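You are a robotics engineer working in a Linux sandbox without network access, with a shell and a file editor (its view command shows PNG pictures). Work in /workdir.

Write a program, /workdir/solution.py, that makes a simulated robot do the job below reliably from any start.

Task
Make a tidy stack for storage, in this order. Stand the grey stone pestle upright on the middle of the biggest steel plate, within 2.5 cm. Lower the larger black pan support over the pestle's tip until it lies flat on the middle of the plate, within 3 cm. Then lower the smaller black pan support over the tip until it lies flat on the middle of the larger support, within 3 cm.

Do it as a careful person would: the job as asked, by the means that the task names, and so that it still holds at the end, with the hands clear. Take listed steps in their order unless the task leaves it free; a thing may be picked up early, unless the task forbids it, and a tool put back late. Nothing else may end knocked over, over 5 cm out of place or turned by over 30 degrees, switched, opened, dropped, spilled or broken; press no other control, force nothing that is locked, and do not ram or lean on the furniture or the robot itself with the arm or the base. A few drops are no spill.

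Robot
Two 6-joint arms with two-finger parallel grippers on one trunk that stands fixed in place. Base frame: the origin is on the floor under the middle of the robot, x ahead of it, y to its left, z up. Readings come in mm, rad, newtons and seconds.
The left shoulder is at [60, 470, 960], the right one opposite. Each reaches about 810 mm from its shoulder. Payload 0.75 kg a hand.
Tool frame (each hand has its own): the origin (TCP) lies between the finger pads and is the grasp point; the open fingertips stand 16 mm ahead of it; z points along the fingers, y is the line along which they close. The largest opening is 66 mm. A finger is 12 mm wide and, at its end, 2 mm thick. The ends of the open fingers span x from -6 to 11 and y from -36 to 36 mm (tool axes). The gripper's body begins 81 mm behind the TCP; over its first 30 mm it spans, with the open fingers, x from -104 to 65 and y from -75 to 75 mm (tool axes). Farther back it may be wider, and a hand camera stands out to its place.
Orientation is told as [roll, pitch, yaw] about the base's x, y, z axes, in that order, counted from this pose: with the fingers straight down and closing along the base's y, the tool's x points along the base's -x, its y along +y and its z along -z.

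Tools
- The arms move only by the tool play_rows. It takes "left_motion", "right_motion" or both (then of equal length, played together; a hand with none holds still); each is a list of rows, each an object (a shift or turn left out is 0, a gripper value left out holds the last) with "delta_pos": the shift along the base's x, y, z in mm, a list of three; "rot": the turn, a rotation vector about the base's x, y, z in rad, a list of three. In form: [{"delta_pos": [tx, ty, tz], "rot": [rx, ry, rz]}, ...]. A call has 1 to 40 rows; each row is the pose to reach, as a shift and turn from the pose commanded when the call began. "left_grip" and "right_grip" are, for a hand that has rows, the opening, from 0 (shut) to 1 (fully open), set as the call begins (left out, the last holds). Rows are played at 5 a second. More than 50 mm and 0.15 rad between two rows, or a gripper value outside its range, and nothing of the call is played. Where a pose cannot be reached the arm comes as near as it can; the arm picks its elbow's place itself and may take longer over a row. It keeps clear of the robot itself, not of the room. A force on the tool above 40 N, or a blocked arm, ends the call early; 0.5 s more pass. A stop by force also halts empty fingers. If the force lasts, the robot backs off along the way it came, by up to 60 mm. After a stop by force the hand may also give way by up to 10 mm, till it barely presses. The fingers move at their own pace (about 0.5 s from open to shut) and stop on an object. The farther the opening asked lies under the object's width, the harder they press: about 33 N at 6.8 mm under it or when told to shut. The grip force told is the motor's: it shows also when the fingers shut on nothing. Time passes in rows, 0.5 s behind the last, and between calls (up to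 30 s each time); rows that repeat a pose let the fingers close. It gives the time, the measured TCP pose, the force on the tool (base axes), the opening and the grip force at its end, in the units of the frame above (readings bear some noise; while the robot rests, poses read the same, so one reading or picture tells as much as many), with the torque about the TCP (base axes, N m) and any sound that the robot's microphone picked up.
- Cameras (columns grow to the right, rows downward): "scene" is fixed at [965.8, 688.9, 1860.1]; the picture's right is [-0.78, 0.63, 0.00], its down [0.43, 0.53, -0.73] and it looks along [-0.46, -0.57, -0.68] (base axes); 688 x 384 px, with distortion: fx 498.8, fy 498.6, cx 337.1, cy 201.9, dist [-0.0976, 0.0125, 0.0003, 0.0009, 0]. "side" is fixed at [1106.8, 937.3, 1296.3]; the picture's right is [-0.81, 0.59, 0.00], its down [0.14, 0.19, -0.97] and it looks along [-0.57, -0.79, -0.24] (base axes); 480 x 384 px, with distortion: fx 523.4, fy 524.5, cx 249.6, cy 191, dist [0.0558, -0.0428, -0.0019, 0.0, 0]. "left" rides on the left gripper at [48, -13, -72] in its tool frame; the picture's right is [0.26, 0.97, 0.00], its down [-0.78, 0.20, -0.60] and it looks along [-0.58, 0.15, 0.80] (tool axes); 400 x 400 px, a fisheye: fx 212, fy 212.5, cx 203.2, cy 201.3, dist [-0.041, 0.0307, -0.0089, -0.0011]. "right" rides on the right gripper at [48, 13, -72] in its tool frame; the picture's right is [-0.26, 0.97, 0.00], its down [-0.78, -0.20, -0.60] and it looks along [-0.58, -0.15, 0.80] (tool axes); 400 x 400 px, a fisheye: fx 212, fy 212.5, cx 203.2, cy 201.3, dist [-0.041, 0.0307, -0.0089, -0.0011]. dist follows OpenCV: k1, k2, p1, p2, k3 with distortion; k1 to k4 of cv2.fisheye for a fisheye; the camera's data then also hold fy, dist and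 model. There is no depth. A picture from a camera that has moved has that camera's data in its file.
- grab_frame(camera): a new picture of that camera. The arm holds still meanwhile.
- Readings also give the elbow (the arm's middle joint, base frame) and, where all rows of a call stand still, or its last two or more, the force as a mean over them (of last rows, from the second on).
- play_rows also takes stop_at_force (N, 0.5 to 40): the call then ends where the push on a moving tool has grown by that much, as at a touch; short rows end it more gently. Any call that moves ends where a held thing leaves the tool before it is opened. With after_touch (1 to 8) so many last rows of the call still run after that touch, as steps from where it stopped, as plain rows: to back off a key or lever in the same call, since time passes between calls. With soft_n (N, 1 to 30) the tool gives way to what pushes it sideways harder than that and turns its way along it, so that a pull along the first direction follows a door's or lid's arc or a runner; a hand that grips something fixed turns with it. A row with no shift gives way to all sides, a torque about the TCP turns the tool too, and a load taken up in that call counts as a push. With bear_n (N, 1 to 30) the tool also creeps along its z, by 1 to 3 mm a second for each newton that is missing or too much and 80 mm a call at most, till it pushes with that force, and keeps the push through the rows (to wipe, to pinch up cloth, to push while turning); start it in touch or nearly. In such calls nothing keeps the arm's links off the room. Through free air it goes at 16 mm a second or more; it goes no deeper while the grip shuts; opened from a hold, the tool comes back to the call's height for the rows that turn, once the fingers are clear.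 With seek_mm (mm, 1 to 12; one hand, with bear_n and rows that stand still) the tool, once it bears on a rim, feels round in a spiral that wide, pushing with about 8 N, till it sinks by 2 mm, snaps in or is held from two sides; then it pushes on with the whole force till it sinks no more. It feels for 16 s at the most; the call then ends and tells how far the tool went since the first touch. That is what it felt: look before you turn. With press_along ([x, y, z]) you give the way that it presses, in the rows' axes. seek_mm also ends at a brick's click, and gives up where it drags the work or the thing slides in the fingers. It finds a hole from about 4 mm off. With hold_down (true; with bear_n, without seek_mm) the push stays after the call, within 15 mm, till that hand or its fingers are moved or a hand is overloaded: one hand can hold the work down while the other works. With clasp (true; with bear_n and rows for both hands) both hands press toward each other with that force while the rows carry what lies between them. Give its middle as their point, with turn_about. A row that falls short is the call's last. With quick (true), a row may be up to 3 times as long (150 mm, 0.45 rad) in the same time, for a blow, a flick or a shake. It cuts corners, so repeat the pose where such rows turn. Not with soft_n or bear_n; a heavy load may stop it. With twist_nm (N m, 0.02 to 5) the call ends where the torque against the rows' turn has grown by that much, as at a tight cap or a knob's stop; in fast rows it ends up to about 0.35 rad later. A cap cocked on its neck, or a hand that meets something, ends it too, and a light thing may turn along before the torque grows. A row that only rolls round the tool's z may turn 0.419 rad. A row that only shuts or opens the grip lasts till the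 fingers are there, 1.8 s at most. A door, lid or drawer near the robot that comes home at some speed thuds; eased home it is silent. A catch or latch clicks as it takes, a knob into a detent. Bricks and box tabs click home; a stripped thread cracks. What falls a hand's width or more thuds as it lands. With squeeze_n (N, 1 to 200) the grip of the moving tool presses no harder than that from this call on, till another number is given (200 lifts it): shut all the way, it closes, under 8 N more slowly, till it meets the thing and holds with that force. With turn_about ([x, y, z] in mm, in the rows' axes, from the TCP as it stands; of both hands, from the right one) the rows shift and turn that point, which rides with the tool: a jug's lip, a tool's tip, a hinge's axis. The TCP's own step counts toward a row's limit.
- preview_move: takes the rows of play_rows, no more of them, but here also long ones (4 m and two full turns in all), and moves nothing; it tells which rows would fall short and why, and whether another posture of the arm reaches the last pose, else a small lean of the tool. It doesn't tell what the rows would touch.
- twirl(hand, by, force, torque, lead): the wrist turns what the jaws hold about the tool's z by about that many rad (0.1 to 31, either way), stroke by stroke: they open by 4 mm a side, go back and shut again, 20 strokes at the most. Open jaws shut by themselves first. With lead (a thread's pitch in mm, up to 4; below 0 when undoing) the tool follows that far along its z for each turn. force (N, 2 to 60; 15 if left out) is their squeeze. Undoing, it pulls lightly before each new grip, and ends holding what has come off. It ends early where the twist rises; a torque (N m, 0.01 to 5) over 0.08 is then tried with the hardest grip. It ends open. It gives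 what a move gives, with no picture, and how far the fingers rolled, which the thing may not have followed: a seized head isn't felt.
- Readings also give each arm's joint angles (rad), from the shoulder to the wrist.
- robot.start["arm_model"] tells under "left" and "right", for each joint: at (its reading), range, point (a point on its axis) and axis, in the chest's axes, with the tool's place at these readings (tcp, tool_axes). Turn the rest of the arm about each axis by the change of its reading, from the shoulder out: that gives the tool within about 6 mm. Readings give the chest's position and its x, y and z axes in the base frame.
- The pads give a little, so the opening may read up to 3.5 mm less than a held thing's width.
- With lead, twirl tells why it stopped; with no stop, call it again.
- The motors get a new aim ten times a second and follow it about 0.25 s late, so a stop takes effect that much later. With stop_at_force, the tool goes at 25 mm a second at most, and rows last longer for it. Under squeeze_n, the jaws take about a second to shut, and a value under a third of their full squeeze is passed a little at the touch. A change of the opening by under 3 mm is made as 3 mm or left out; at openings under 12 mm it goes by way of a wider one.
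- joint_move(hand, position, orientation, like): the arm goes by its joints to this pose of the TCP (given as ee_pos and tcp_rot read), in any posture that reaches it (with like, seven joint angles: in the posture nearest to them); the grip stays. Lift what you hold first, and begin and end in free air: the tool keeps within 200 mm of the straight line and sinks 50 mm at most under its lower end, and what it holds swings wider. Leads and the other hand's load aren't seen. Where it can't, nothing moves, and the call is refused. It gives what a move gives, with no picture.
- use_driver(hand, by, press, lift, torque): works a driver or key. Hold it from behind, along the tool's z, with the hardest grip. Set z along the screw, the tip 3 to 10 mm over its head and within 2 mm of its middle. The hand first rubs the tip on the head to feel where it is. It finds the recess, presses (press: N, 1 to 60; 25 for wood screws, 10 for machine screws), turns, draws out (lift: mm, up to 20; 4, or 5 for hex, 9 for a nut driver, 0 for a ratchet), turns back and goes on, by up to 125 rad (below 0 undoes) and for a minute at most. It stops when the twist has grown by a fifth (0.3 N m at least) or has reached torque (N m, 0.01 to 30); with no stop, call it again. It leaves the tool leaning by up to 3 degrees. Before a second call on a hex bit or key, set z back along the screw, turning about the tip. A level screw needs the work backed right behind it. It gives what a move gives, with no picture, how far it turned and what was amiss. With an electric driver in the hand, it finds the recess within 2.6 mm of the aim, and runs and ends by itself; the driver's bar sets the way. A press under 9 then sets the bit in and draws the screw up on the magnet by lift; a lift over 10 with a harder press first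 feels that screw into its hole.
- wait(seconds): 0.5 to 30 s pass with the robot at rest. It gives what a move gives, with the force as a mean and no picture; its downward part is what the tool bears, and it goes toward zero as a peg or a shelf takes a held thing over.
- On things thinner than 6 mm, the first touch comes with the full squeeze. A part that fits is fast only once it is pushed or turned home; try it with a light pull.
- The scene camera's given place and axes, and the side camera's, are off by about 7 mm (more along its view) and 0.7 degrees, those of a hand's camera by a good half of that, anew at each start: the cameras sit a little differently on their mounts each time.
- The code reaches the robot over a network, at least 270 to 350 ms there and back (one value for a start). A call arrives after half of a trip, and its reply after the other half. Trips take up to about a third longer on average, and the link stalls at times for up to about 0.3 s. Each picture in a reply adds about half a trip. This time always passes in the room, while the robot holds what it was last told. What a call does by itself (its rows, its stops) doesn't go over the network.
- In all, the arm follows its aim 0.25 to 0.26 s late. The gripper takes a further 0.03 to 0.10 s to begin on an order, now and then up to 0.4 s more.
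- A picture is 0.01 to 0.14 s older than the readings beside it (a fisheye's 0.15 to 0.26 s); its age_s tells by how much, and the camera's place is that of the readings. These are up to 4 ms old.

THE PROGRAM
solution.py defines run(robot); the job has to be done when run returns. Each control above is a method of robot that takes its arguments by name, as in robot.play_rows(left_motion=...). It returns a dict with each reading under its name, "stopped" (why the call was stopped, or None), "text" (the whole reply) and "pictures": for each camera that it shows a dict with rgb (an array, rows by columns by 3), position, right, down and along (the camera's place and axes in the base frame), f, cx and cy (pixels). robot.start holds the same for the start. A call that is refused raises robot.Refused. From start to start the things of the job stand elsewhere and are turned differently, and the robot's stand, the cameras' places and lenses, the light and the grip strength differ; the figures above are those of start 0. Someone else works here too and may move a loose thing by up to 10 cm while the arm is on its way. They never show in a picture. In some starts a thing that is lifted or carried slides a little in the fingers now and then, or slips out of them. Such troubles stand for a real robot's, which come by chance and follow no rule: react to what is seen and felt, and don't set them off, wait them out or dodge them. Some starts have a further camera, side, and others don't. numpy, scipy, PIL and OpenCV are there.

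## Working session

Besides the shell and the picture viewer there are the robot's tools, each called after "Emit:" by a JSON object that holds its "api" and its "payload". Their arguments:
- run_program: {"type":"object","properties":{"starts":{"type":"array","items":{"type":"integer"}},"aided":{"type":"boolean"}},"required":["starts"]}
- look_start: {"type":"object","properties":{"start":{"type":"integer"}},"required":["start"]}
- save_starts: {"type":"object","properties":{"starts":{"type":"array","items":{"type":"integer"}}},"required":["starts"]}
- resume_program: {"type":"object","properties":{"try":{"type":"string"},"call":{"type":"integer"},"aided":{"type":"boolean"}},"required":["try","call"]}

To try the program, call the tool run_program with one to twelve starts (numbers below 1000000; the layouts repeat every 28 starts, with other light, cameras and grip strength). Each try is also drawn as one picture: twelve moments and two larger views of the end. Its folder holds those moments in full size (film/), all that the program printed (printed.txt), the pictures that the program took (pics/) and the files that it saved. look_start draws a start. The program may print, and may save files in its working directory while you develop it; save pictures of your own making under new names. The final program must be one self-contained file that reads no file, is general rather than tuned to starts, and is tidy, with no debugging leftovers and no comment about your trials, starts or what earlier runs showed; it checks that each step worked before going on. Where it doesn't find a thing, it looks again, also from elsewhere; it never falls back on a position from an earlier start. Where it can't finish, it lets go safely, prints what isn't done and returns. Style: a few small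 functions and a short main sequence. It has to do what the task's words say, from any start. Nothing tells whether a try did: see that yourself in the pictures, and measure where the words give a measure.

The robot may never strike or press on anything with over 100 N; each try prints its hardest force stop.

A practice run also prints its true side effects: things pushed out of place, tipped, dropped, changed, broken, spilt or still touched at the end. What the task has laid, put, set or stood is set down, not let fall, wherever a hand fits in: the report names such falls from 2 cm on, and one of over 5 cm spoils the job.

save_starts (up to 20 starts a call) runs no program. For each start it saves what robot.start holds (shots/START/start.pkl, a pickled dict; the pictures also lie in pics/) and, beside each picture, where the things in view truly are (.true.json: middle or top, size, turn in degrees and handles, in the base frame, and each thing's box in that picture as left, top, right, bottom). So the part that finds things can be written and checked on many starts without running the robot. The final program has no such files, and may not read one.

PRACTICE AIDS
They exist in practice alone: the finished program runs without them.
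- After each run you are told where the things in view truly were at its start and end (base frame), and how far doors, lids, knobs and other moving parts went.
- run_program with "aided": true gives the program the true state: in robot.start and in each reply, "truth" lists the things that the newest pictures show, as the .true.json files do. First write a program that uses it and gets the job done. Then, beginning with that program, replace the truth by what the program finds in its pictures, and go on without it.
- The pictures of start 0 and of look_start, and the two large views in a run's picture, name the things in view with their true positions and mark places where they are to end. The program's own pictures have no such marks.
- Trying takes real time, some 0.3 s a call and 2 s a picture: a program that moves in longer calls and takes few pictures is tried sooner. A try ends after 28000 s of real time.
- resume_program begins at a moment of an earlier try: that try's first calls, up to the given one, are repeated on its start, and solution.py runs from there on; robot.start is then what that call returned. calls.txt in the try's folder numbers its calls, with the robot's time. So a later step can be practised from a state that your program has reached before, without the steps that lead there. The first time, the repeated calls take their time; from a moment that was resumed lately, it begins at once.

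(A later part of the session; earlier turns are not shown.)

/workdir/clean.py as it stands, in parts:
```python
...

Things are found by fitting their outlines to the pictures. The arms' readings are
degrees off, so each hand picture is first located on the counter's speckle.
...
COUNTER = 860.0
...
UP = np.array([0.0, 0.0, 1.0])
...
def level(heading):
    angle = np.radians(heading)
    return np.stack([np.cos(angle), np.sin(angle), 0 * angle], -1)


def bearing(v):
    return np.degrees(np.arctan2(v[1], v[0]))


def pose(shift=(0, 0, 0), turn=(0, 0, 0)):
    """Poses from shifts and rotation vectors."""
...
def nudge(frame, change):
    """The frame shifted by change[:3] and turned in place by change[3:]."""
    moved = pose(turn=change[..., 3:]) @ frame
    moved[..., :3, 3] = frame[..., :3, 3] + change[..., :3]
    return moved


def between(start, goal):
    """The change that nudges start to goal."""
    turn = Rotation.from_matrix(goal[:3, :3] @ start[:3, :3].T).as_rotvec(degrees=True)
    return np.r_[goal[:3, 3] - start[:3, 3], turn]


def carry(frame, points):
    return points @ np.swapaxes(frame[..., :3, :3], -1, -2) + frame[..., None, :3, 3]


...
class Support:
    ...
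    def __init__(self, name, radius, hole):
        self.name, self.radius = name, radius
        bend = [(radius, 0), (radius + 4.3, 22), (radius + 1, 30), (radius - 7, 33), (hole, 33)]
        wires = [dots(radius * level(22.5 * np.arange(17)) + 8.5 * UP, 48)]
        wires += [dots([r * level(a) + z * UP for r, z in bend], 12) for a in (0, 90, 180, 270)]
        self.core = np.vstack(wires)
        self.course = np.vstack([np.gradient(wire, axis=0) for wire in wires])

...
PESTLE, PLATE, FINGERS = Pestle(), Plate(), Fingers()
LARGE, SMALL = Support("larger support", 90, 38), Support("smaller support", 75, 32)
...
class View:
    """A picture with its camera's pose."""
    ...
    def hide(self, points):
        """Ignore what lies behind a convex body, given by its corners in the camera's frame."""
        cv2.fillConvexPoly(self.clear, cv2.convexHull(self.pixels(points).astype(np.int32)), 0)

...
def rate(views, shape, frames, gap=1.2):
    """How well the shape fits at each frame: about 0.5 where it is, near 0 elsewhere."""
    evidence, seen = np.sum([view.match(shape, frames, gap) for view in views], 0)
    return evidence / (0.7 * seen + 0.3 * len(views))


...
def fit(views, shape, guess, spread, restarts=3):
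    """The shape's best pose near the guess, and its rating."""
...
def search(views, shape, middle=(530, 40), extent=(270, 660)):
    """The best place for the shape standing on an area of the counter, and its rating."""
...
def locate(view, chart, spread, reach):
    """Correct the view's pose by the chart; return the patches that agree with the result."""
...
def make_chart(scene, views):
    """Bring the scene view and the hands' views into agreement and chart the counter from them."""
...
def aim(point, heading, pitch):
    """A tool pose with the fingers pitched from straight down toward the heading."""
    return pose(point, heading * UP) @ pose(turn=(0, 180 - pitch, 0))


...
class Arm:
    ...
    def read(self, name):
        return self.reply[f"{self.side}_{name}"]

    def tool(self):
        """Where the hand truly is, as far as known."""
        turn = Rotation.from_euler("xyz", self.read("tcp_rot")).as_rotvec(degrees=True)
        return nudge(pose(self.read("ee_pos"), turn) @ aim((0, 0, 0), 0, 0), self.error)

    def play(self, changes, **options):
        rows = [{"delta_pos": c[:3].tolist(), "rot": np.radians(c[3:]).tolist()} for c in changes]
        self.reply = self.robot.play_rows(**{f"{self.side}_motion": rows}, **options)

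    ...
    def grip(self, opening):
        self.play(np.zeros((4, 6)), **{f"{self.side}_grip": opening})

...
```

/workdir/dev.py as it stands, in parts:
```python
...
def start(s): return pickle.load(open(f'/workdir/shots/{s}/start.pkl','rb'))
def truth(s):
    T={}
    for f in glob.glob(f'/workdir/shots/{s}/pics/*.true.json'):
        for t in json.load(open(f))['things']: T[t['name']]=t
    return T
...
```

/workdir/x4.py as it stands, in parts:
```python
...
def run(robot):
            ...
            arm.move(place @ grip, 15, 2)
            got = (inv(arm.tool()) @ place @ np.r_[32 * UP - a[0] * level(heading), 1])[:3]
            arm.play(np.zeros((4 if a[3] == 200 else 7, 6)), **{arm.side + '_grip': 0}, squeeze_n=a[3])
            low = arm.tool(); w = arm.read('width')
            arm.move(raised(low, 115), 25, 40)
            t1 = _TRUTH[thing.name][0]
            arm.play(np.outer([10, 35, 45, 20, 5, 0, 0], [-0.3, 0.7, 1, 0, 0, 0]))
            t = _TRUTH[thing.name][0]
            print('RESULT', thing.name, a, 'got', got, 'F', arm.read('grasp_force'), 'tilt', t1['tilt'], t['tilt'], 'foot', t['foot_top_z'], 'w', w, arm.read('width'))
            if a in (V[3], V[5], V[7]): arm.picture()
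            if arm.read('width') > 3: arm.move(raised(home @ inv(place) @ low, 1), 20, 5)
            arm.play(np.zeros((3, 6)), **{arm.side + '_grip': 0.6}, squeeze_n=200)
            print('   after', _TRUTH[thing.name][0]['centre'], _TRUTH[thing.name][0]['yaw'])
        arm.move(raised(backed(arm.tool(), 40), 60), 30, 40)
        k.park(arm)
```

View /workdir/v/a.png

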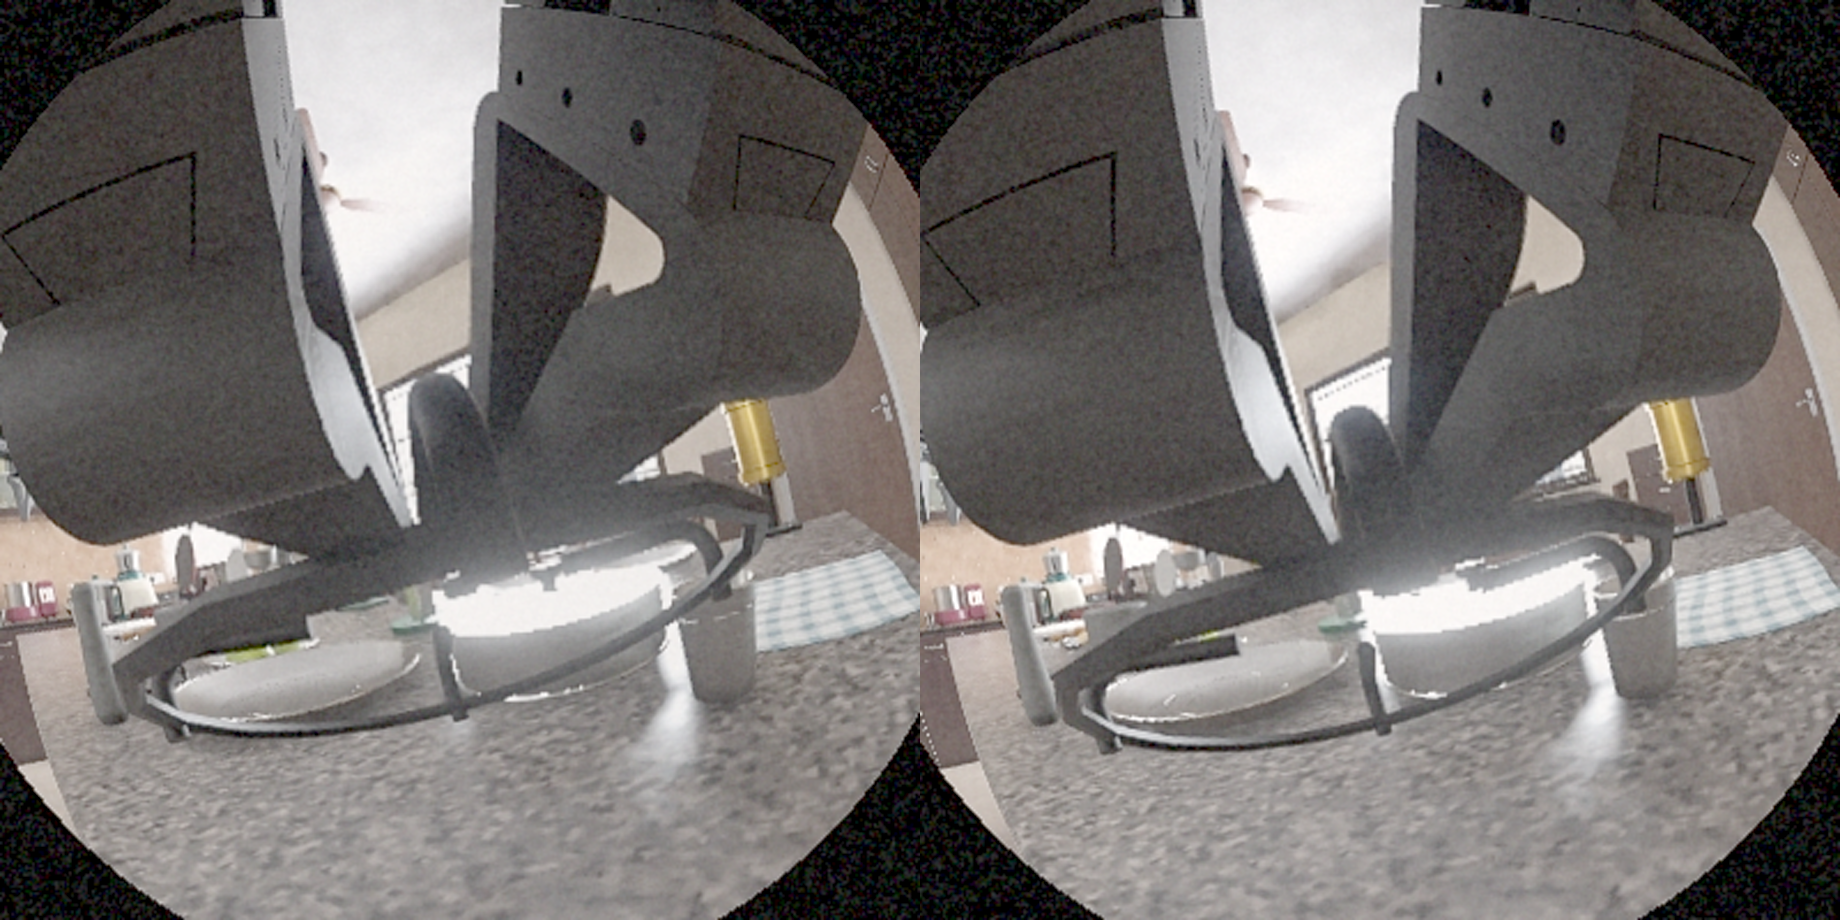

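```bash
cd /workdir && cp p_move.py bak/p_move_v0.py && cat > p_move.py <<'EOF'


# ---------------------------------------------------------------- the arms

class Setback(Exception):
    """A step did not work."""


def aim(point, heading, pitch):
    """A tool pose with the fingers pitched from straight down toward the heading."""
    return pose(point, heading * UP) @ pose(turn=(0, 180 - pitch, 0))


def slant(frame):
    """The angle between the frame's z and the vertical."""
    return np.degrees(np.arccos(min(1, abs(frame[2, 2]))))


def pitched(tool, pitch):
    """The tool turned about the line between its pads to that pitch."""
    turn = np.degrees(np.arctan2(-tool[2, 0], -tool[2, 2])) - pitch
    return tool @ pose(PAD, (0, turn, 0)) @ pose(-PAD)


def raised(frame, height):
    return pose(height * UP) @ frame


def lifted(tool, height):
    """The tool at that height over the counter."""
    return raised(tool, COUNTER + height - tool[2, 3])


def backed(tool, distance):
    return tool @ pose(-distance * UP)


def apart(a, b):
    return norm(a[:2, 3] - b[:2, 3])


class Arm:
    def __init__(self, robot, side):
        self.robot, self.side, self.reply = robot, side, robot.start
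        self.sign = 1 if side == "left" else -1
        self.shoulder = np.array([60, 470 * self.sign, 960])
        self.error = np.zeros(6)
        view = View(robot.start["pictures"][side])
        self.mount = inv(fit([view], FINGERS, self.tool(), (4, 4, 4, 0, 0, 0), 4)[0]) @ view.pose

    def read(self, name):
        return self.reply[f"{self.side}_{name}"]

    def tool(self):
        """Where the hand truly is, as far as known."""
        turn = Rotation.from_euler("xyz", self.read("tcp_rot")).as_rotvec(degrees=True)
        return nudge(pose(self.read("ee_pos"), turn) @ aim((0, 0, 0), 0, 0), self.error)

    def holds(self):
        return self.read("grasp_force") > 5 and self.read("width") > 3

    def play(self, changes, **options):
        rows = [{"delta_pos": c[:3].tolist(), "rot": np.radians(c[3:]).tolist()} for c in changes]
        self.reply = self.robot.play_rows(**{f"{self.side}_motion": rows}, **options)
        if self.reply["stopped"]:
            raise Setback(self.reply["stopped"])

    def move(self, goal, step=35, within=10):
        """Go in a straight line, then make up for what the soft joints fell short."""
        for attempt in range(4):
            change = between(self.tool(), goal)
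            miss = max(norm(change[:3]), 2 * norm(change[3:]))
            if miss < within or attempt == 3:
                return miss
            count = int(min(38, 1.6 * max(norm(change[:3]) / step, norm(change[3:]) / 6)) + 1)
            self.play(np.outer(np.sin(np.r_[1:count + 1, count] * np.pi / 2 / count) ** 2, change))

    def grip(self, opening, squeeze=200):
        self.play(np.zeros((3 if squeeze == 200 else 7, 6)), squeeze_n=squeeze, **{f"{self.side}_grip": opening})

    def park(self, heading=40):
        self.move(aim((320, 270 * self.sign, COUNTER + 260), -heading * self.sign, 10), within=25)

    def picture(self):
        self.reply = self.robot.grab_frame(camera=self.side)
        view = View(self.reply["pictures"][self.side])
        view.pose = self.tool() @ self.mount
        finger = FINGERS.corners - [0, 33 - self.read("width") / 2, 0]
        for sign in (1, -1):
            view.hide(carry(inv(self.mount), finger * [1, sign, 1]))
        return view

    def trust(self, view):
        self.error += between(self.tool(), view.pose @ inv(self.mount))

    def strain(self, tool):
        """How awkward a pose is: 0 if easy, 1 or more near the ends of reach or with a straight wrist."""
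        wrist = backed(tool, 200)[:3, 3] - self.shoulder
        reach = norm(wrist)
        slope = np.degrees(np.arcsin(wrist[2] / reach) - np.arccos(min(reach / 606, 1)))
        down, side, _ = tool[:3, 2] @ aim(wrist, bearing(wrist), 90 + slope)[:3, :3]
        bend = np.hypot(max(down, 0), side) + 0.35 * min(down, 0)
        return max(0, (reach - 550) / 40, (220 - reach) / 35, (0.45 - bend) / 0.22) ** 2


# ---------------------------------------------------------------- where things are

class Kitchen:
    def __init__(self, robot):
        self.robot = robot
        self.arms = [Arm(robot, side) for side in ("left", "right")]
        for arm in self.arms:
            arm.park()
        scene = View(robot.grab_frame(camera="scene")["pictures"]["scene"])
        views = [arm.picture() for arm in self.arms]
        self.chart = make_chart(scene, views)
        self.scene_pose = scene.pose
        for arm, view in zip(self.arms, views):
            arm.trust(view)
        self.places = {}

    def look(self, arm):
        view = arm.picture()
        locate(view, self.chart, (8, 8, 6, 2.5, 2.5, 2.5), 25)
        arm.trust(view)
        return view

    def views(self):
        scene = View(self.robot.grab_frame(camera="scene")["pictures"]["scene"])
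        scene.pose = self.scene_pose
        return [scene, *map(self.look, self.arms)]

    def track(self, thing, views):
        """Find the thing where it was, else nearby, else anywhere; return how well it fits."""
        found, yaw = [], 5 * isinstance(thing, Support)
        if thing in self.places:
            last = self.places[thing]
            found.append(fit(views, thing, last, (4, 4, 1, 0, 0, yaw)))
            if found[0][1] < SURE:
                found.append(search(views, thing, last[:2, 3], (130, 130)))
        if len(views) > 1 and all(rating < SEEN for _, rating in found):
            found.append(search(views, thing))
        place, rating = max(found, key=lambda result: result[1])
        if rating > SEEN:
            self.places[thing] = place
        return rating

    def unfinished(self):
        """Look at everything; return the things that are not yet stacked, in their order."""
        missing = (PLATE, *ORDER)
        for heading in (40, 75, 5):
            for arm in self.arms:
                arm.park(heading)
            views = self.views()
            missing = [thing for thing in missing if self.track(thing, views) < SEEN]
            if not missing:
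                return [thing for thing in ORDER if not self.stacked(thing, views)]
        raise Setback(f"the {missing[0].name} is not in sight")

    def stacked(self, thing, views):
        base = self.places[LARGE if thing is SMALL else PLATE]
        place = fit(views, thing, self.places[thing], (2, 2, 3, 3, 3, 2))[0]
        sunk = abs(place[2, 3] - COUNTER - RESTS[thing])
        return apart(place, base) < (20 if thing is PESTLE else 25) and slant(place) < 6 and sunk < 10


# ---------------------------------------------------------------- the job

ORDER = (PESTLE, LARGE, SMALL)
SURE, SEEN = 0.3, 0.2
PAD = np.array([0.0, 0.0, 5.0])
RESTS = {PESTLE: 4, LARGE: 7, SMALL: 38.5}
WIDTHS = {PESTLE: (21, 32), LARGE: (8, 12), SMALL: (8, 12)}
BULK = {PLATE: (135, 24), PESTLE: (35, 156), LARGE: (95, 37), SMALL: (80, 37)}
HAND = np.array([(65, 0, -81), (25, 75, -95), (25, -75, -95), (40, 0, -200)])
CARRY = 265


def grips(thing):
    """Tool poses in the thing's frame: on the pestle's neck, or on a prong from outside."""
    if thing is PESTLE:
        return [aim(117 * UP, heading, 50) @ pose(-PAD) for heading in range(0, 360, 10)]
    return [aim(32 * UP - (thing.hole + 15) * level(heading), heading, 62) @ pose(-PAD)
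            for heading in range(0, 360, 90)]


def crowding(kitchen, thing, tool):
    """How near the hand comes to the other things, or to the clutter at the back of the counter."""
    corners, cost = carry(tool, HAND), (bearing(tool[:3, 2]) / 70) ** 2
    for other, (radius, height) in BULK.items():
        if other is not thing:
            offset = corners - kitchen.places[other][:3, 3]
            gap = np.maximum(norm(offset[:, :2], axis=1) - radius, offset[:, 2] - height).min()
            cost += max(0, 1.5 - gap / 15) ** 2
    return cost


def plan(kitchen, thing):
    """The arm, its grip and the thing's goal that are easiest together."""
    places, options = kitchen.places, []
    for arm in kitchen.arms:
        def start_cost(grip):
            tool = places[thing] @ grip
            return arm.strain(tool) + arm.strain(raised(tool, 100)) + crowding(kitchen, thing, tool)

        def end_cost(goal):
            tool = goal @ grip
            above = raised(tool, 60) if thing is PESTLE else lifted(pitched(tool, 72), CARRY)
            twist = (bearing(goal[:3, 0]) - bearing(places[LARGE][:3, 0])) % 90 - 45
            return (arm.strain(tool) + arm.strain(above) + (bearing(tool[:3, 2]) / 70) ** 2
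                    + (thing is SMALL) * (twist / 22) ** 4)

        grip = min(grips(thing), key=start_cost)
        goal = min(pose((*places[PLATE][:2, 3], COUNTER + RESTS[thing]), np.outer(range(0, 360, 5), UP)), key=end_cost)
        options.append((start_cost(grip) + end_cost(goal), arm, grip, goal))
    return min(options, key=lambda option: option[0])[1:]


def pick(kitchen, arm, thing, grip):
    """Close in on the thing, looking again at each step, and grip it; return the grip as made."""
    tool = kitchen.places[thing] @ grip
    steps = ((110, 60), (55, 0), (0, 0), (0, 0)) if thing is PESTLE else ((40, 170), (25, 45), (0, 0), (0, 0))
    for back, rise in steps:
        arm.move(raised(backed(tool, back), rise), 15 + (back + rise) / 8, 2 + (back + rise) / 15)
        if kitchen.track(thing, [kitchen.look(arm)]) < SEEN:
            raise Setback(f"the {thing.name} is no longer under the hand")
        last, tool = tool, min((kitchen.places[thing] @ g for g in grips(thing)), key=lambda t: norm(between(t, tool)))
        if apart(last, tool) > 20:
            raise Setback(f"the {thing.name} has been moved")
        if back == 0 and apart(tool, arm.tool()) < 3:
            break
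    grip = inv(kitchen.places[thing]) @ arm.tool()
    arm.grip(0, 200 if thing is PESTLE else 18)
    if not WIDTHS[thing][0] < arm.read("width") < WIDTHS[thing][1]:
        arm.grip(1)
        raise Setback(f"the fingers missed the {thing.name}")
    return grip


def in_hand(arm, thing, grip, views):
    """The grip as it is now: the thing may have swung or slid between the pads."""
    guesses = arm.tool() @ inv([grip, *(pitched(grip, pitch) for pitch in range(40, 112, 2))])
    guess = guesses[np.argmax(rate(views, thing, guesses, 2.5))]
    held, rating = fit(views, thing, guess, (3, 3, 4, 3, 3, 3))
    if rating < 0.15 or not arm.holds():
        raise Setback(f"the {thing.name} is not seen in the hand")
    return inv(held) @ arm.tool()


def put(kitchen, arm, thing, grip, goal):
    """Carry the thing over its goal and lower it in steps, aiming anew before each."""
    base = PLATE if thing is PESTLE else PESTLE
    heights = (60, 60, 15, -2) if thing is PESTLE else np.array([CARRY, 210, 150, 100 + RESTS[thing] / 2, 31 + RESTS[thing]])
    for k, height in enumerate(heights):
        views = kitchen.views()
        grip = in_hand(arm, thing, grip, views)
        if kitchen.track(base, views) < SEEN:
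            raise Setback(f"the {base.name} is not in sight")
        goal[:2, 3] = kitchen.places[base][:2, 3]
        if thing is PESTLE:
            tool = raised(goal @ grip, height)
        else:
            tool = lifted(pitched(goal @ grip, 72 if k < 4 else 62), height)
        if arm.move(tool, 12 if k else 22, 3 if k else 8) > 12:
            raise Setback("the hand did not get where it should")
    kitchen.places[thing] = goal


def withdraw(arm):
    arm.grip(1)
    arm.move(raised(backed(arm.tool(), 70), 15), 15, 30)
    arm.move(lifted(arm.tool(), 240), within=40)


def transfer(kitchen, thing):
    arm, grip, goal = plan(kitchen, thing)
    try:
        grip = pick(kitchen, arm, thing, grip)
        if thing is PESTLE:
            arm.move(raised(arm.tool(), 65), 15)
        else:
            arm.move(raised(arm.tool(), 115), 18, 30)
            arm.grip(0)
            arm.move(lifted(pitched(arm.tool(), 72), CARRY), 22)
        put(kitchen, arm, thing, grip, goal)
    finally:
        if arm.holds() and kitchen.places[thing] is not goal:
            origin = kitchen.places[thing] @ grip
            height = 200 if thing is PESTLE else CARRY
            for tool in (lifted(arm.tool(), height), lifted(origin, height), origin):
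                arm.move(tool, 18, 5)
        withdraw(arm)


def run(robot):
    kitchen, todo = Kitchen(robot), ORDER
    for _ in range(9):
        try:
            todo = kitchen.unfinished()
            if not todo:
                return
            transfer(kitchen, todo[0])
        except (Setback, robot.Refused) as setback:
            print("Trying again:", setback)
    print("Not done:", ", ".join(thing.name for thing in todo))
EOF
sed -i 's/self.name, self.radius = name, radius/self.name, self.hole = name, hole/' p_see.py
cat p_see.py p_move.py > clean.py
cat > pl.py <<'EOF'
import sys; from dev import *; from clean import *
import types
NM={'stone pestle': PESTLE, 'steel dinner plate': PLATE, 'middle pan support': LARGE, 'near pan support': SMALL}
CL=[(600,-390,32,70),(700,-230,104,89),(660,235,90,40),(650,490,68,86)]
def mkarm(side):
    a=Arm.__new__(Arm); a.side=side; a.sign=1 if side=='left' else -1; a.shoulder=np.array([60,470*a.sign,960]); return a
def wr(arm,tool):
    wrist = backed(tool, 200)[:3, 3] - arm.shoulder; reach = norm(wrist)
    slope = np.degrees(np.arcsin(wrist[2] / reach) - np.arccos(min(reach / 606, 1)))
    down, side, al = tool[:3, 2] @ aim(wrist, bearing(wrist), 90 + slope)[:3, :3]
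    return reach, np.degrees(np.arctan2(side,down)), np.degrees(np.arccos(al))
def clut(tool):
    c=carry(tool,np.vstack([HAND,[[0,40,0],[0,-40,0]]])); return min(np.maximum(np.hypot(c[:,0]-x,c[:,1]-y)-r,c[:,2]-860-h).min() for x,y,r,h in CL)
rng=np.random.default_rng(1); J=float(sys.argv[1])
for s in range(28):
    T=truth(s); k=types.SimpleNamespace(arms=[mkarm('left'),mkarm('right')],places={})
    for n,sh in NM.items():
        c=np.array(T[n]['centre'][:2])+(J*level(rng.uniform(0,360))[:2] if sh is not PLATE else 0)
        k.places[sh]=pose((*c,860),(T[n]['yaw']+45)*UP)
    out=f'{s:2d}'
    for th in ORDER:
        arm,grip,goal=plan(k,th); t=k.places[th]@grip; e=goal@grip; ab=raised(e,60) if th is PESTLE else lifted(pitched(e,72),CARRY)
        a=wr(arm,t); b=wr(arm,e); c=wr(arm,ab)
        out+=f" |{arm.side[0]} h{bearing(t[:3,2]):4.0f} r{a[0]:3.0f} j{a[1]:4.0f},{a[2]:2.0f} c{crowding(k,th,t)-(bearing(t[:3,2])/70)**2:3.1f} {min(99,clut(t)):2.0f}>h{bearing(e[:3,2]):3.0f} j{b[1]:4.0f},{b[2]:2.0f} r{c[0]:3.0f} {min(99,clut(e)):2.0f}"
        k.places[th]=goal
    print(out)
EOF
python3 pl.py 0
```

```text
 0 |l h  -1 r415 j  58,53 c0.0 99>h-35 j  13,33 r572 99 |r h -45 r363 j -63,76 c0.0 99>h 15 j -82,36 r545 99 |l h  48 r452 j  59,83 c0.0 99>h-20 j  83,28 r523 99
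 1 |l h  -2 r382 j  59,57 c0.0 99>h-35 j  13,33 r572 99 |r h -45 r423 j -61,81 c0.0 99>h 15 j -82,36 r545 99 |l h  37 r348 j  66,73 c0.0 99>h-20 j  83,28 r523 99
 2 |l h   5 r423 j  57,60 c0.0 99>h-35 j  13,33 r572 99 |r h -39 r316 j -72,68 c0.0 99>h 15 j -82,36 r545 99 |l h  48 r375 j  57,82 c0.0 99>h-20 j  83,28 r523 99
 3 |l h   0 r414 j  57,60 c0.0 99>h-15 j  38,40 r557 84 |r h  -5 r223 j-102,51 c0.0 99>h 25 j -79,27 r560 99 |l h -31 r233 j -92,56 c0.0 99>h-15 j  89,31 r498 89
 4 |l h  -4 r381 j  59,56 c0.0 99>h-35 j  13,33 r572 99 |r h -49 r377 j -59,80 c0.0 99>h 15 j -82,36 r545 99 |l h  -2 r177 j 112,49 c0.0 99>h-20 j  83,28 r523 99
 5 |r h   2 r504 j -53,61 c0.0 99>h 35 j  -4,36 r589 62 |r h -42 r354 j -76,64 c0.0 96>h 10 j -81,35 r549 87 |l h  46 r398 j  59,81 c0.0 99>h-25 j  62,24 r578 99
 6 |l h   3 r507 j  53,66 c0.0 99>h-35 j  13,33 r572 99 |r h -57 r472 j -52,93 c0.0 99>h 15 j -82,36 r545 99 |l h  33 r272 j  85,60 c0.0 99>h-20 j  83,28 r523 99
 7 |l h   2 r299 j  60,55 c0.0 99>h-35 j  13,33 r572 99 |r h  -1 r192 j-105,51 c0.0 99>h 15 j -82,36 r545 99 |l h -43 r275 j -93,54 c0.0 99>h-20 j  83,28 r523 99
 8 |l h  -3 r485 j  54,60 c0.0 99>h-35 j  13,33 r572 99 |r h -59 r422 j -56,86 c0.0 99>h 15 j -82,36 r545 99 |l h -88 r388 j -58,82 c0.0 87>h-20 j  83,28 r523 99
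 9 |l h  -2 r432 j  56,60 c0.0 99>h-35 j  13,33 r572 99 |r h -41 r325 j -73,67 c0.0 99>h 15 j -82,36 r545 99 |l h  51 r381 j  57,82 c0.0 99>h-20 j  83,28 r523 99
10 |l h  -1 r434 j  56,62 c0.0 99>h-15 j  38,40 r557 84 |r h -17 r290 j -79,63 c0.0 99>h 25 j -79,27 r560 99 |l h  11 r187 j 100,53 c0.0 99>h-15 j  89,31 r498 89
11 |l h   3 r477 j  54,65 c0.0 99>h-35 j  13,33 r572 99 |r h -66 r450 j -48,95 c0.0 99>h 15 j -82,36 r545 99 |l h  15 r260 j  94,54 c0.0 99>h-20 j  83,28 r523 99
12 |l h   1 r336 j  62,46 c0.0 99>h-15 j  38,40 r557 84 |r h -44 r372 j -59,80 c0.0 99>h 25 j -79,27 r560 99 |l h  40 r331 j  70,70 c0.0 99>h-15 j  89,31 r498 89
13 |l h  -1 r423 j  56,38 c0.0 80>h-35 j  13,33 r572 99 |r h -28 r336 j -70,70 c0.0 99>h 15 j -82,36 r545 99 |l h  37 r323 j  72,68 c0.0 99>h-20 j  83,28 r523 99
14 |l h  -5 r403 j  58,55 c0.0 99>h-35 j  13,33 r572 99 |r h -39 r280 j -72,68 c0.0 99>h 15 j -82,36 r545 99 |l h  54 r349 j  58,80 c0.0 99>h-20 j  83,28 r523 99
15 |l h   4 r415 j  57,57 c0.0 99>h-35 j  13,33 r572 99 |r h -46 r334 j -66,73 c0.0 99>h 15 j -82,36 r545 99 |l h -41 r212 j-107,50 c0.0 99>h-20 j  83,28 r523 99
16 |l h   5 r425 j  57,60 c0.0 99>h-35 j  13,33 r572 99 |r h -54 r454 j -56,87 c0.0 99>h 15 j -82,36 r545 99 |l h  67 r402 j  57,83 c0.0 99>h-20 j  83,28 r523 99
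17 |l h  -1 r368 j  60,48 c0.0 99>h-15 j  38,40 r557 84 |r h -58 r498 j -53,95 c0.0 99>h 25 j -79,27 r560 99 |l h  45 r310 j  71,69 c0.0 99>h-15 j  89,31 r498 89
18 |l h  -1 r402 j  59,44 c0.0 99>h-40 j   8,41 r604 99 |r h -90 r443 j -43,98 c0.0 99>h  0 j -76,50 r552 99 |l h  63 r431 j  55,86 c0.0 99>h-30 j  77,20 r541 99
19 |l h   1 r322 j  60,55 c0.0 99>h-40 j   8,41 r604 99 |r h -19 r237 j -85,60 c0.0 99>h  0 j -76,50 r552 99 |l h  45 r445 j  60,83 c0.0 99>h-30 j  77,20 r541 99
20 |l h  -2 r371 j  59,30 c0.0 82>h-15 j  38,40 r557 84 |r h  11 r240 j-117,43 c0.0 99>h 25 j -79,27 r560 99 |l h -43 r222 j -95,55 c0.0 99>h-15 j  89,31 r498 89
21 |l h  -2 r440 j  56,62 c0.0 99>h-35 j  13,33 r572 99 |r h   5 r203 j-120,45 c0.0 99>h 15 j -82,36 r545 99 |l h  67 r387 j  52,87 c0.0 99>h-20 j  83,28 r523 99
22 |r h   2 r513 j -53,68 c0.0 99>h 25 j -27,34 r559 88 |r h  73 r338 j  59,79 c0.0 99>h -0 j -76,50 r552 99 |l h  49 r382 j  54,85 c0.0 99>h-30 j  77,20 r541 99
23 |l h   2 r429 j  56,62 c0.0 99>h-35 j  13,33 r572 99 |r h -57 r484 j -53,94 c0.0 99>h 15 j -82,36 r545 99 |l h  40 r359 j  66,73 c0.0 99>h-20 j  83,28 r523 99
24 |r h   1 r505 j -53,69 c0.0 99>h 25 j -27,34 r559 88 |r h -82 r433 j -49,93 c0.0 99>h -0 j -76,50 r552 99 |l h  49 r391 j  53,86 c0.0 99>h-30 j  77,20 r541 99
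25 |l h  -0 r326 j  62,33 c0.0 99>h-15 j  38,40 r557 84 |r h -27 r384 j -70,70 c0.0 99>h 25 j -79,27 r560 99 |l h -43 r260 j -82,61 c0.0 99>h-15 j  89,31 r498 89
26 |r h   5 r468 j -55,59 c0.0 99>h 25 j -27,34 r559 88 |r h -19 r217 j -87,59 c0.0 99>h -0 j -76,50 r552 99 |l h  46 r414 j  57,84 c0.0 99>h-30 j  77,20 r541 99
27 |l h  -4 r354 j  61,45 c0.0 99>h-15 j  38,40 r557 84 |r h -49 r394 j -55,84 c0.0 99>h 25 j -79,27 r560 99 |l h  49 r392 j  59,81 c0.0 99>h-15 j  89,31 r498 89
```

```bash
cd /workdir && python3 - <<'EOF'
s=open('p_move.py').read()
a=s.index('def plan(kitchen'); b=s.index('def pick(kitchen')
s=s[:a]+'''def aloft(thing, tool):
    """The carrying pose over a pose at rest. A support droops, so the hand leans back with it."""
    return raised(tool, 60) if thing is PESTLE else lifted(pitched(tool, 72), CARRY)


def plan(kitchen, thing):
    """The arm, its grip and the thing's goal that are easiest together."""
    places, options = kitchen.places, []
    for arm, grip, heading in itertools.product(kitchen.arms, grips(thing), range(-50, 51, 10)):
        start = places[thing] @ grip
        if start[0, 2] < -0.4:
            continue
        goal = pose((*places[PLATE][:2, 3], COUNTER + RESTS[thing]), (heading - bearing(grip[:3, 2])) * UP)
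        first, last = aloft(thing, start), aloft(thing, goal @ grip)
        way = nudge(first, np.outer(np.linspace(0, 1, 6), between(first, last)))
        twist = (bearing(goal[:3, 0]) - bearing(places[LARGE][:3, 0])) % 90 - 45
        cost = (arm.strain(start) + max(map(arm.strain, way)) + arm.strain(goal @ grip) + (heading / 70) ** 2
                + crowding(kitchen, thing, start) + (thing is SMALL) * (twist / 22) ** 4)
        options.append((cost, arm, grip, goal))
    return min(options, key=lambda option: option[0])[1:]


'''+s[b:]
s=s.replace("aim(117 * UP, heading, 50) @ pose(-PAD) for heading in range(0, 360, 10)","aim(117 * UP, heading, 57) @ pose(-PAD) for heading in range(0, 360, 15)")
s=s.replace("(220 - reach) / 35","(225 - reach) / 30")
s=s.replace("arm.move(lifted(pitched(arm.tool(), 72), CARRY), 22)","arm.move(aloft(thing, arm.tool()), 22)")
open('p_move.py','w').write(s)
EOF
cat p_see.py p_move.py > clean.py; time python3 pl.py 0
```

```text
 0 |l h  -1 r402 j  69,54 c0.0 99>h-30 j  34,24 r554 99 |r h -45 r363 j -63,76 c0.0 99>h 10 j -77,42 r559 99 |l h  48 r452 j  59,83 c0.0 99>h-20 j  83,28 r523 99
 1 |l h  -2 r370 j  68,58 c0.0 99>h-30 j  34,24 r554 99 |r h -45 r423 j -61,81 c0.0 99>h 10 j -77,42 r559 99 |l h  37 r348 j  66,73 c0.0 99>h-20 j  83,28 r523 99
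 2 |l h   5 r412 j  66,61 c0.0 99>h-30 j  34,24 r554 99 |r h -39 r316 j -72,68 c0.0 99>h 10 j -77,42 r559 99 |l h  48 r375 j  57,82 c0.0 99>h-20 j  83,28 r523 99
 3 |l h   0 r403 j  66,62 c0.0 99>h-10 j  55,39 r546 84 |r h  -5 r223 j-102,51 c0.0 99>h 20 j -75,34 r571 99 |l h  59 r307 j  71,69 c0.0 99>h-20 j  95,25 r488 83
 4 |l h   6 r396 j  64,68 c0.0 99>h-30 j  34,24 r554 99 |r h -49 r377 j -59,80 c0.0 99>h 10 j -77,42 r559 99 |l h  88 r497 j  39,108 c0.0 99>h-20 j  83,28 r523 99
 5 |r h  -3 r507 j -61,66 c0.0 99>h 30 j -21,24 r570 62 |r h -42 r354 j -76,64 c0.0 96>h 10 j -81,35 r549 87 |l h  46 r398 j  59,81 c0.0 99>h-30 j  59,18 r571 98
 6 |l h  -2 r484 j  63,61 c0.0 99>h-30 j  34,24 r554 99 |r h -57 r472 j -52,93 c0.0 99>h 10 j -77,42 r559 99 |l h  33 r272 j  85,60 c0.0 99>h-20 j  83,28 r523 99
 7 |l h   2 r285 j  70,58 c0.0 99>h-30 j  34,24 r554 99 |r h  -1 r192 j-105,51 c0.0 99>h 10 j -77,42 r559 99 |l h  47 r340 j  74,66 c0.0 99>h-20 j  83,28 r523 99
 8 |l h   7 r501 j  61,71 c0.0 99>h-30 j  34,24 r554 99 |r h -59 r422 j -56,86 c0.0 99>h 10 j -77,42 r559 99 |l h  92 r496 j  43,105 c0.0 60>h-20 j  83,28 r523 99
 9 |l h  -2 r421 j  66,62 c0.0 99>h-30 j  34,24 r554 99 |r h -41 r325 j -73,67 c0.0 99>h 10 j -77,42 r559 99 |l h  51 r381 j  57,82 c0.0 99>h-20 j  83,28 r523 99
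10 |l h  -6 r410 j  67,59 c0.0 99>h-10 j  55,39 r546 84 |r h -17 r290 j -79,63 c0.0 99>h 20 j -75,34 r571 99 |l h  11 r187 j 100,53 c0.0 99>h-20 j  95,25 r488 83
11 |l h   3 r467 j  63,65 c0.0 99>h-30 j  34,24 r554 99 |r h -66 r450 j -48,95 c0.0 99>h 10 j -77,42 r559 99 |l h  15 r260 j  94,54 c0.0 99>h-20 j  83,28 r523 99
12 |l h   6 r332 j  71,53 c0.0 99>h-10 j  55,39 r546 84 |r h -44 r372 j -59,80 c0.0 99>h 20 j -75,34 r571 99 |l h  40 r331 j  70,70 c0.0 99>h-20 j  95,25 r488 83
13 |l h  -1 r406 j  73,37 c0.0 80>h-30 j  34,24 r554 99 |r h -28 r336 j -70,70 c0.0 99>h 10 j -77,42 r559 99 |l h  37 r323 j  72,68 c0.0 99>h-20 j  83,28 r523 99
14 |l h   0 r404 j  66,61 c0.0 99>h-30 j  34,24 r554 99 |r h -39 r280 j -72,68 c0.0 99>h 10 j -77,42 r559 99 |l h  54 r349 j  58,80 c0.0 99>h-20 j  83,28 r523 99
15 |l h   4 r403 j  67,59 c0.0 99>h-30 j  34,24 r554 99 |r h -46 r334 j -66,73 c0.0 99>h 10 j -77,42 r559 99 |l h  49 r351 j  65,74 c0.0 99>h-20 j  83,28 r523 99
16 |l h  -5 r388 j  71,51 c0.0 99>h-30 j  34,24 r554 99 |r h -54 r454 j -56,87 c0.0 99>h 10 j -77,42 r559 99 |l h  67 r402 j  57,83 c0.0 99>h-20 j  83,28 r523 99
17 |l h  -1 r354 j  72,50 c0.0 99>h-10 j  55,39 r546 84 |r h -58 r498 j -53,95 c0.0 99>h 20 j -75,34 r571 99 |l h  45 r310 j  71,69 c0.0 99>h-20 j  95,25 r488 83
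18 |l h  -6 r376 j  75,39 c0.0 99>h-40 j  12,26 r583 99 |r h -90 r443 j -43,98 c0.0 99>h  0 j -76,50 r552 99 |l h  63 r431 j  55,86 c0.0 99>h-30 j  77,20 r541 99
19 |l h   6 r322 j  67,63 c0.0 99>h-40 j  12,26 r583 99 |r h -19 r237 j -85,60 c0.0 99>h  0 j -76,50 r552 99 |l h  45 r445 j  60,83 c0.0 99>h-30 j  77,20 r541 99
20 |l h   8 r370 j  75,41 c0.0 80>h-10 j  55,39 r546 84 |r h  11 r240 j-117,43 c0.0 99>h 20 j -75,34 r571 99 |l h  47 r316 j  69,70 c0.0 99>h-20 j  95,25 r488 83
21 |l h  -2 r430 j  65,63 c0.0 99>h-30 j  34,24 r554 99 |r h   5 r203 j-120,45 c0.0 99>h 10 j -77,42 r559 99 |l h  67 r387 j  52,87 c0.0 99>h-20 j  83,28 r523 99
22 |r h   2 r504 j -61,68 c0.0 99>h 10 j -54,42 r560 93 |r h  73 r338 j  59,79 c0.0 99>h-10 j -69,62 r588 99 |l h  49 r382 j  54,85 c0.0 99>h-30 j  77,20 r541 99
23 |l h   2 r418 j  65,64 c0.0 99>h-30 j  34,24 r554 99 |r h -57 r484 j -53,94 c0.0 99>h 10 j -77,42 r559 99 |l h  40 r359 j  66,73 c0.0 99>h-20 j  83,28 r523 99
24 |r h   1 r496 j -61,69 c0.0 99>h 10 j -54,42 r560 93 |r h -82 r433 j -49,93 c0.0 99>h  0 j -76,50 r552 99 |l h  49 r391 j  53,86 c0.0 99>h-30 j  77,20 r541 99
25 |l h  -0 r307 j  81,34 c0.0 99>h-10 j  55,39 r546 84 |r h -27 r384 j -70,70 c0.0 99>h 20 j -75,34 r571 99 |l h  47 r276 j  78,64 c0.0 99>h-20 j  95,25 r488 83
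26 |r h  -0 r470 j -63,64 c0.0 99>h 10 j -54,42 r560 93 |r h -19 r217 j -87,59 c0.0 99>h  0 j -76,50 r552 99 |l h  46 r414 j  57,84 c0.0 99>h-30 j  77,20 r541 99
27 |l h   1 r350 j  72,52 c0.0 99>h-10 j  55,39 r546 84 |r h -49 r394 j -55,84 c0.0 99>h 20 j -75,34 r571 99 |l h  49 r392 j  59,81 c0.0 99>h-20 j  95,25 r488 83
real	0m7.013s
user	0m7.133s
sys	0m0.044s
```

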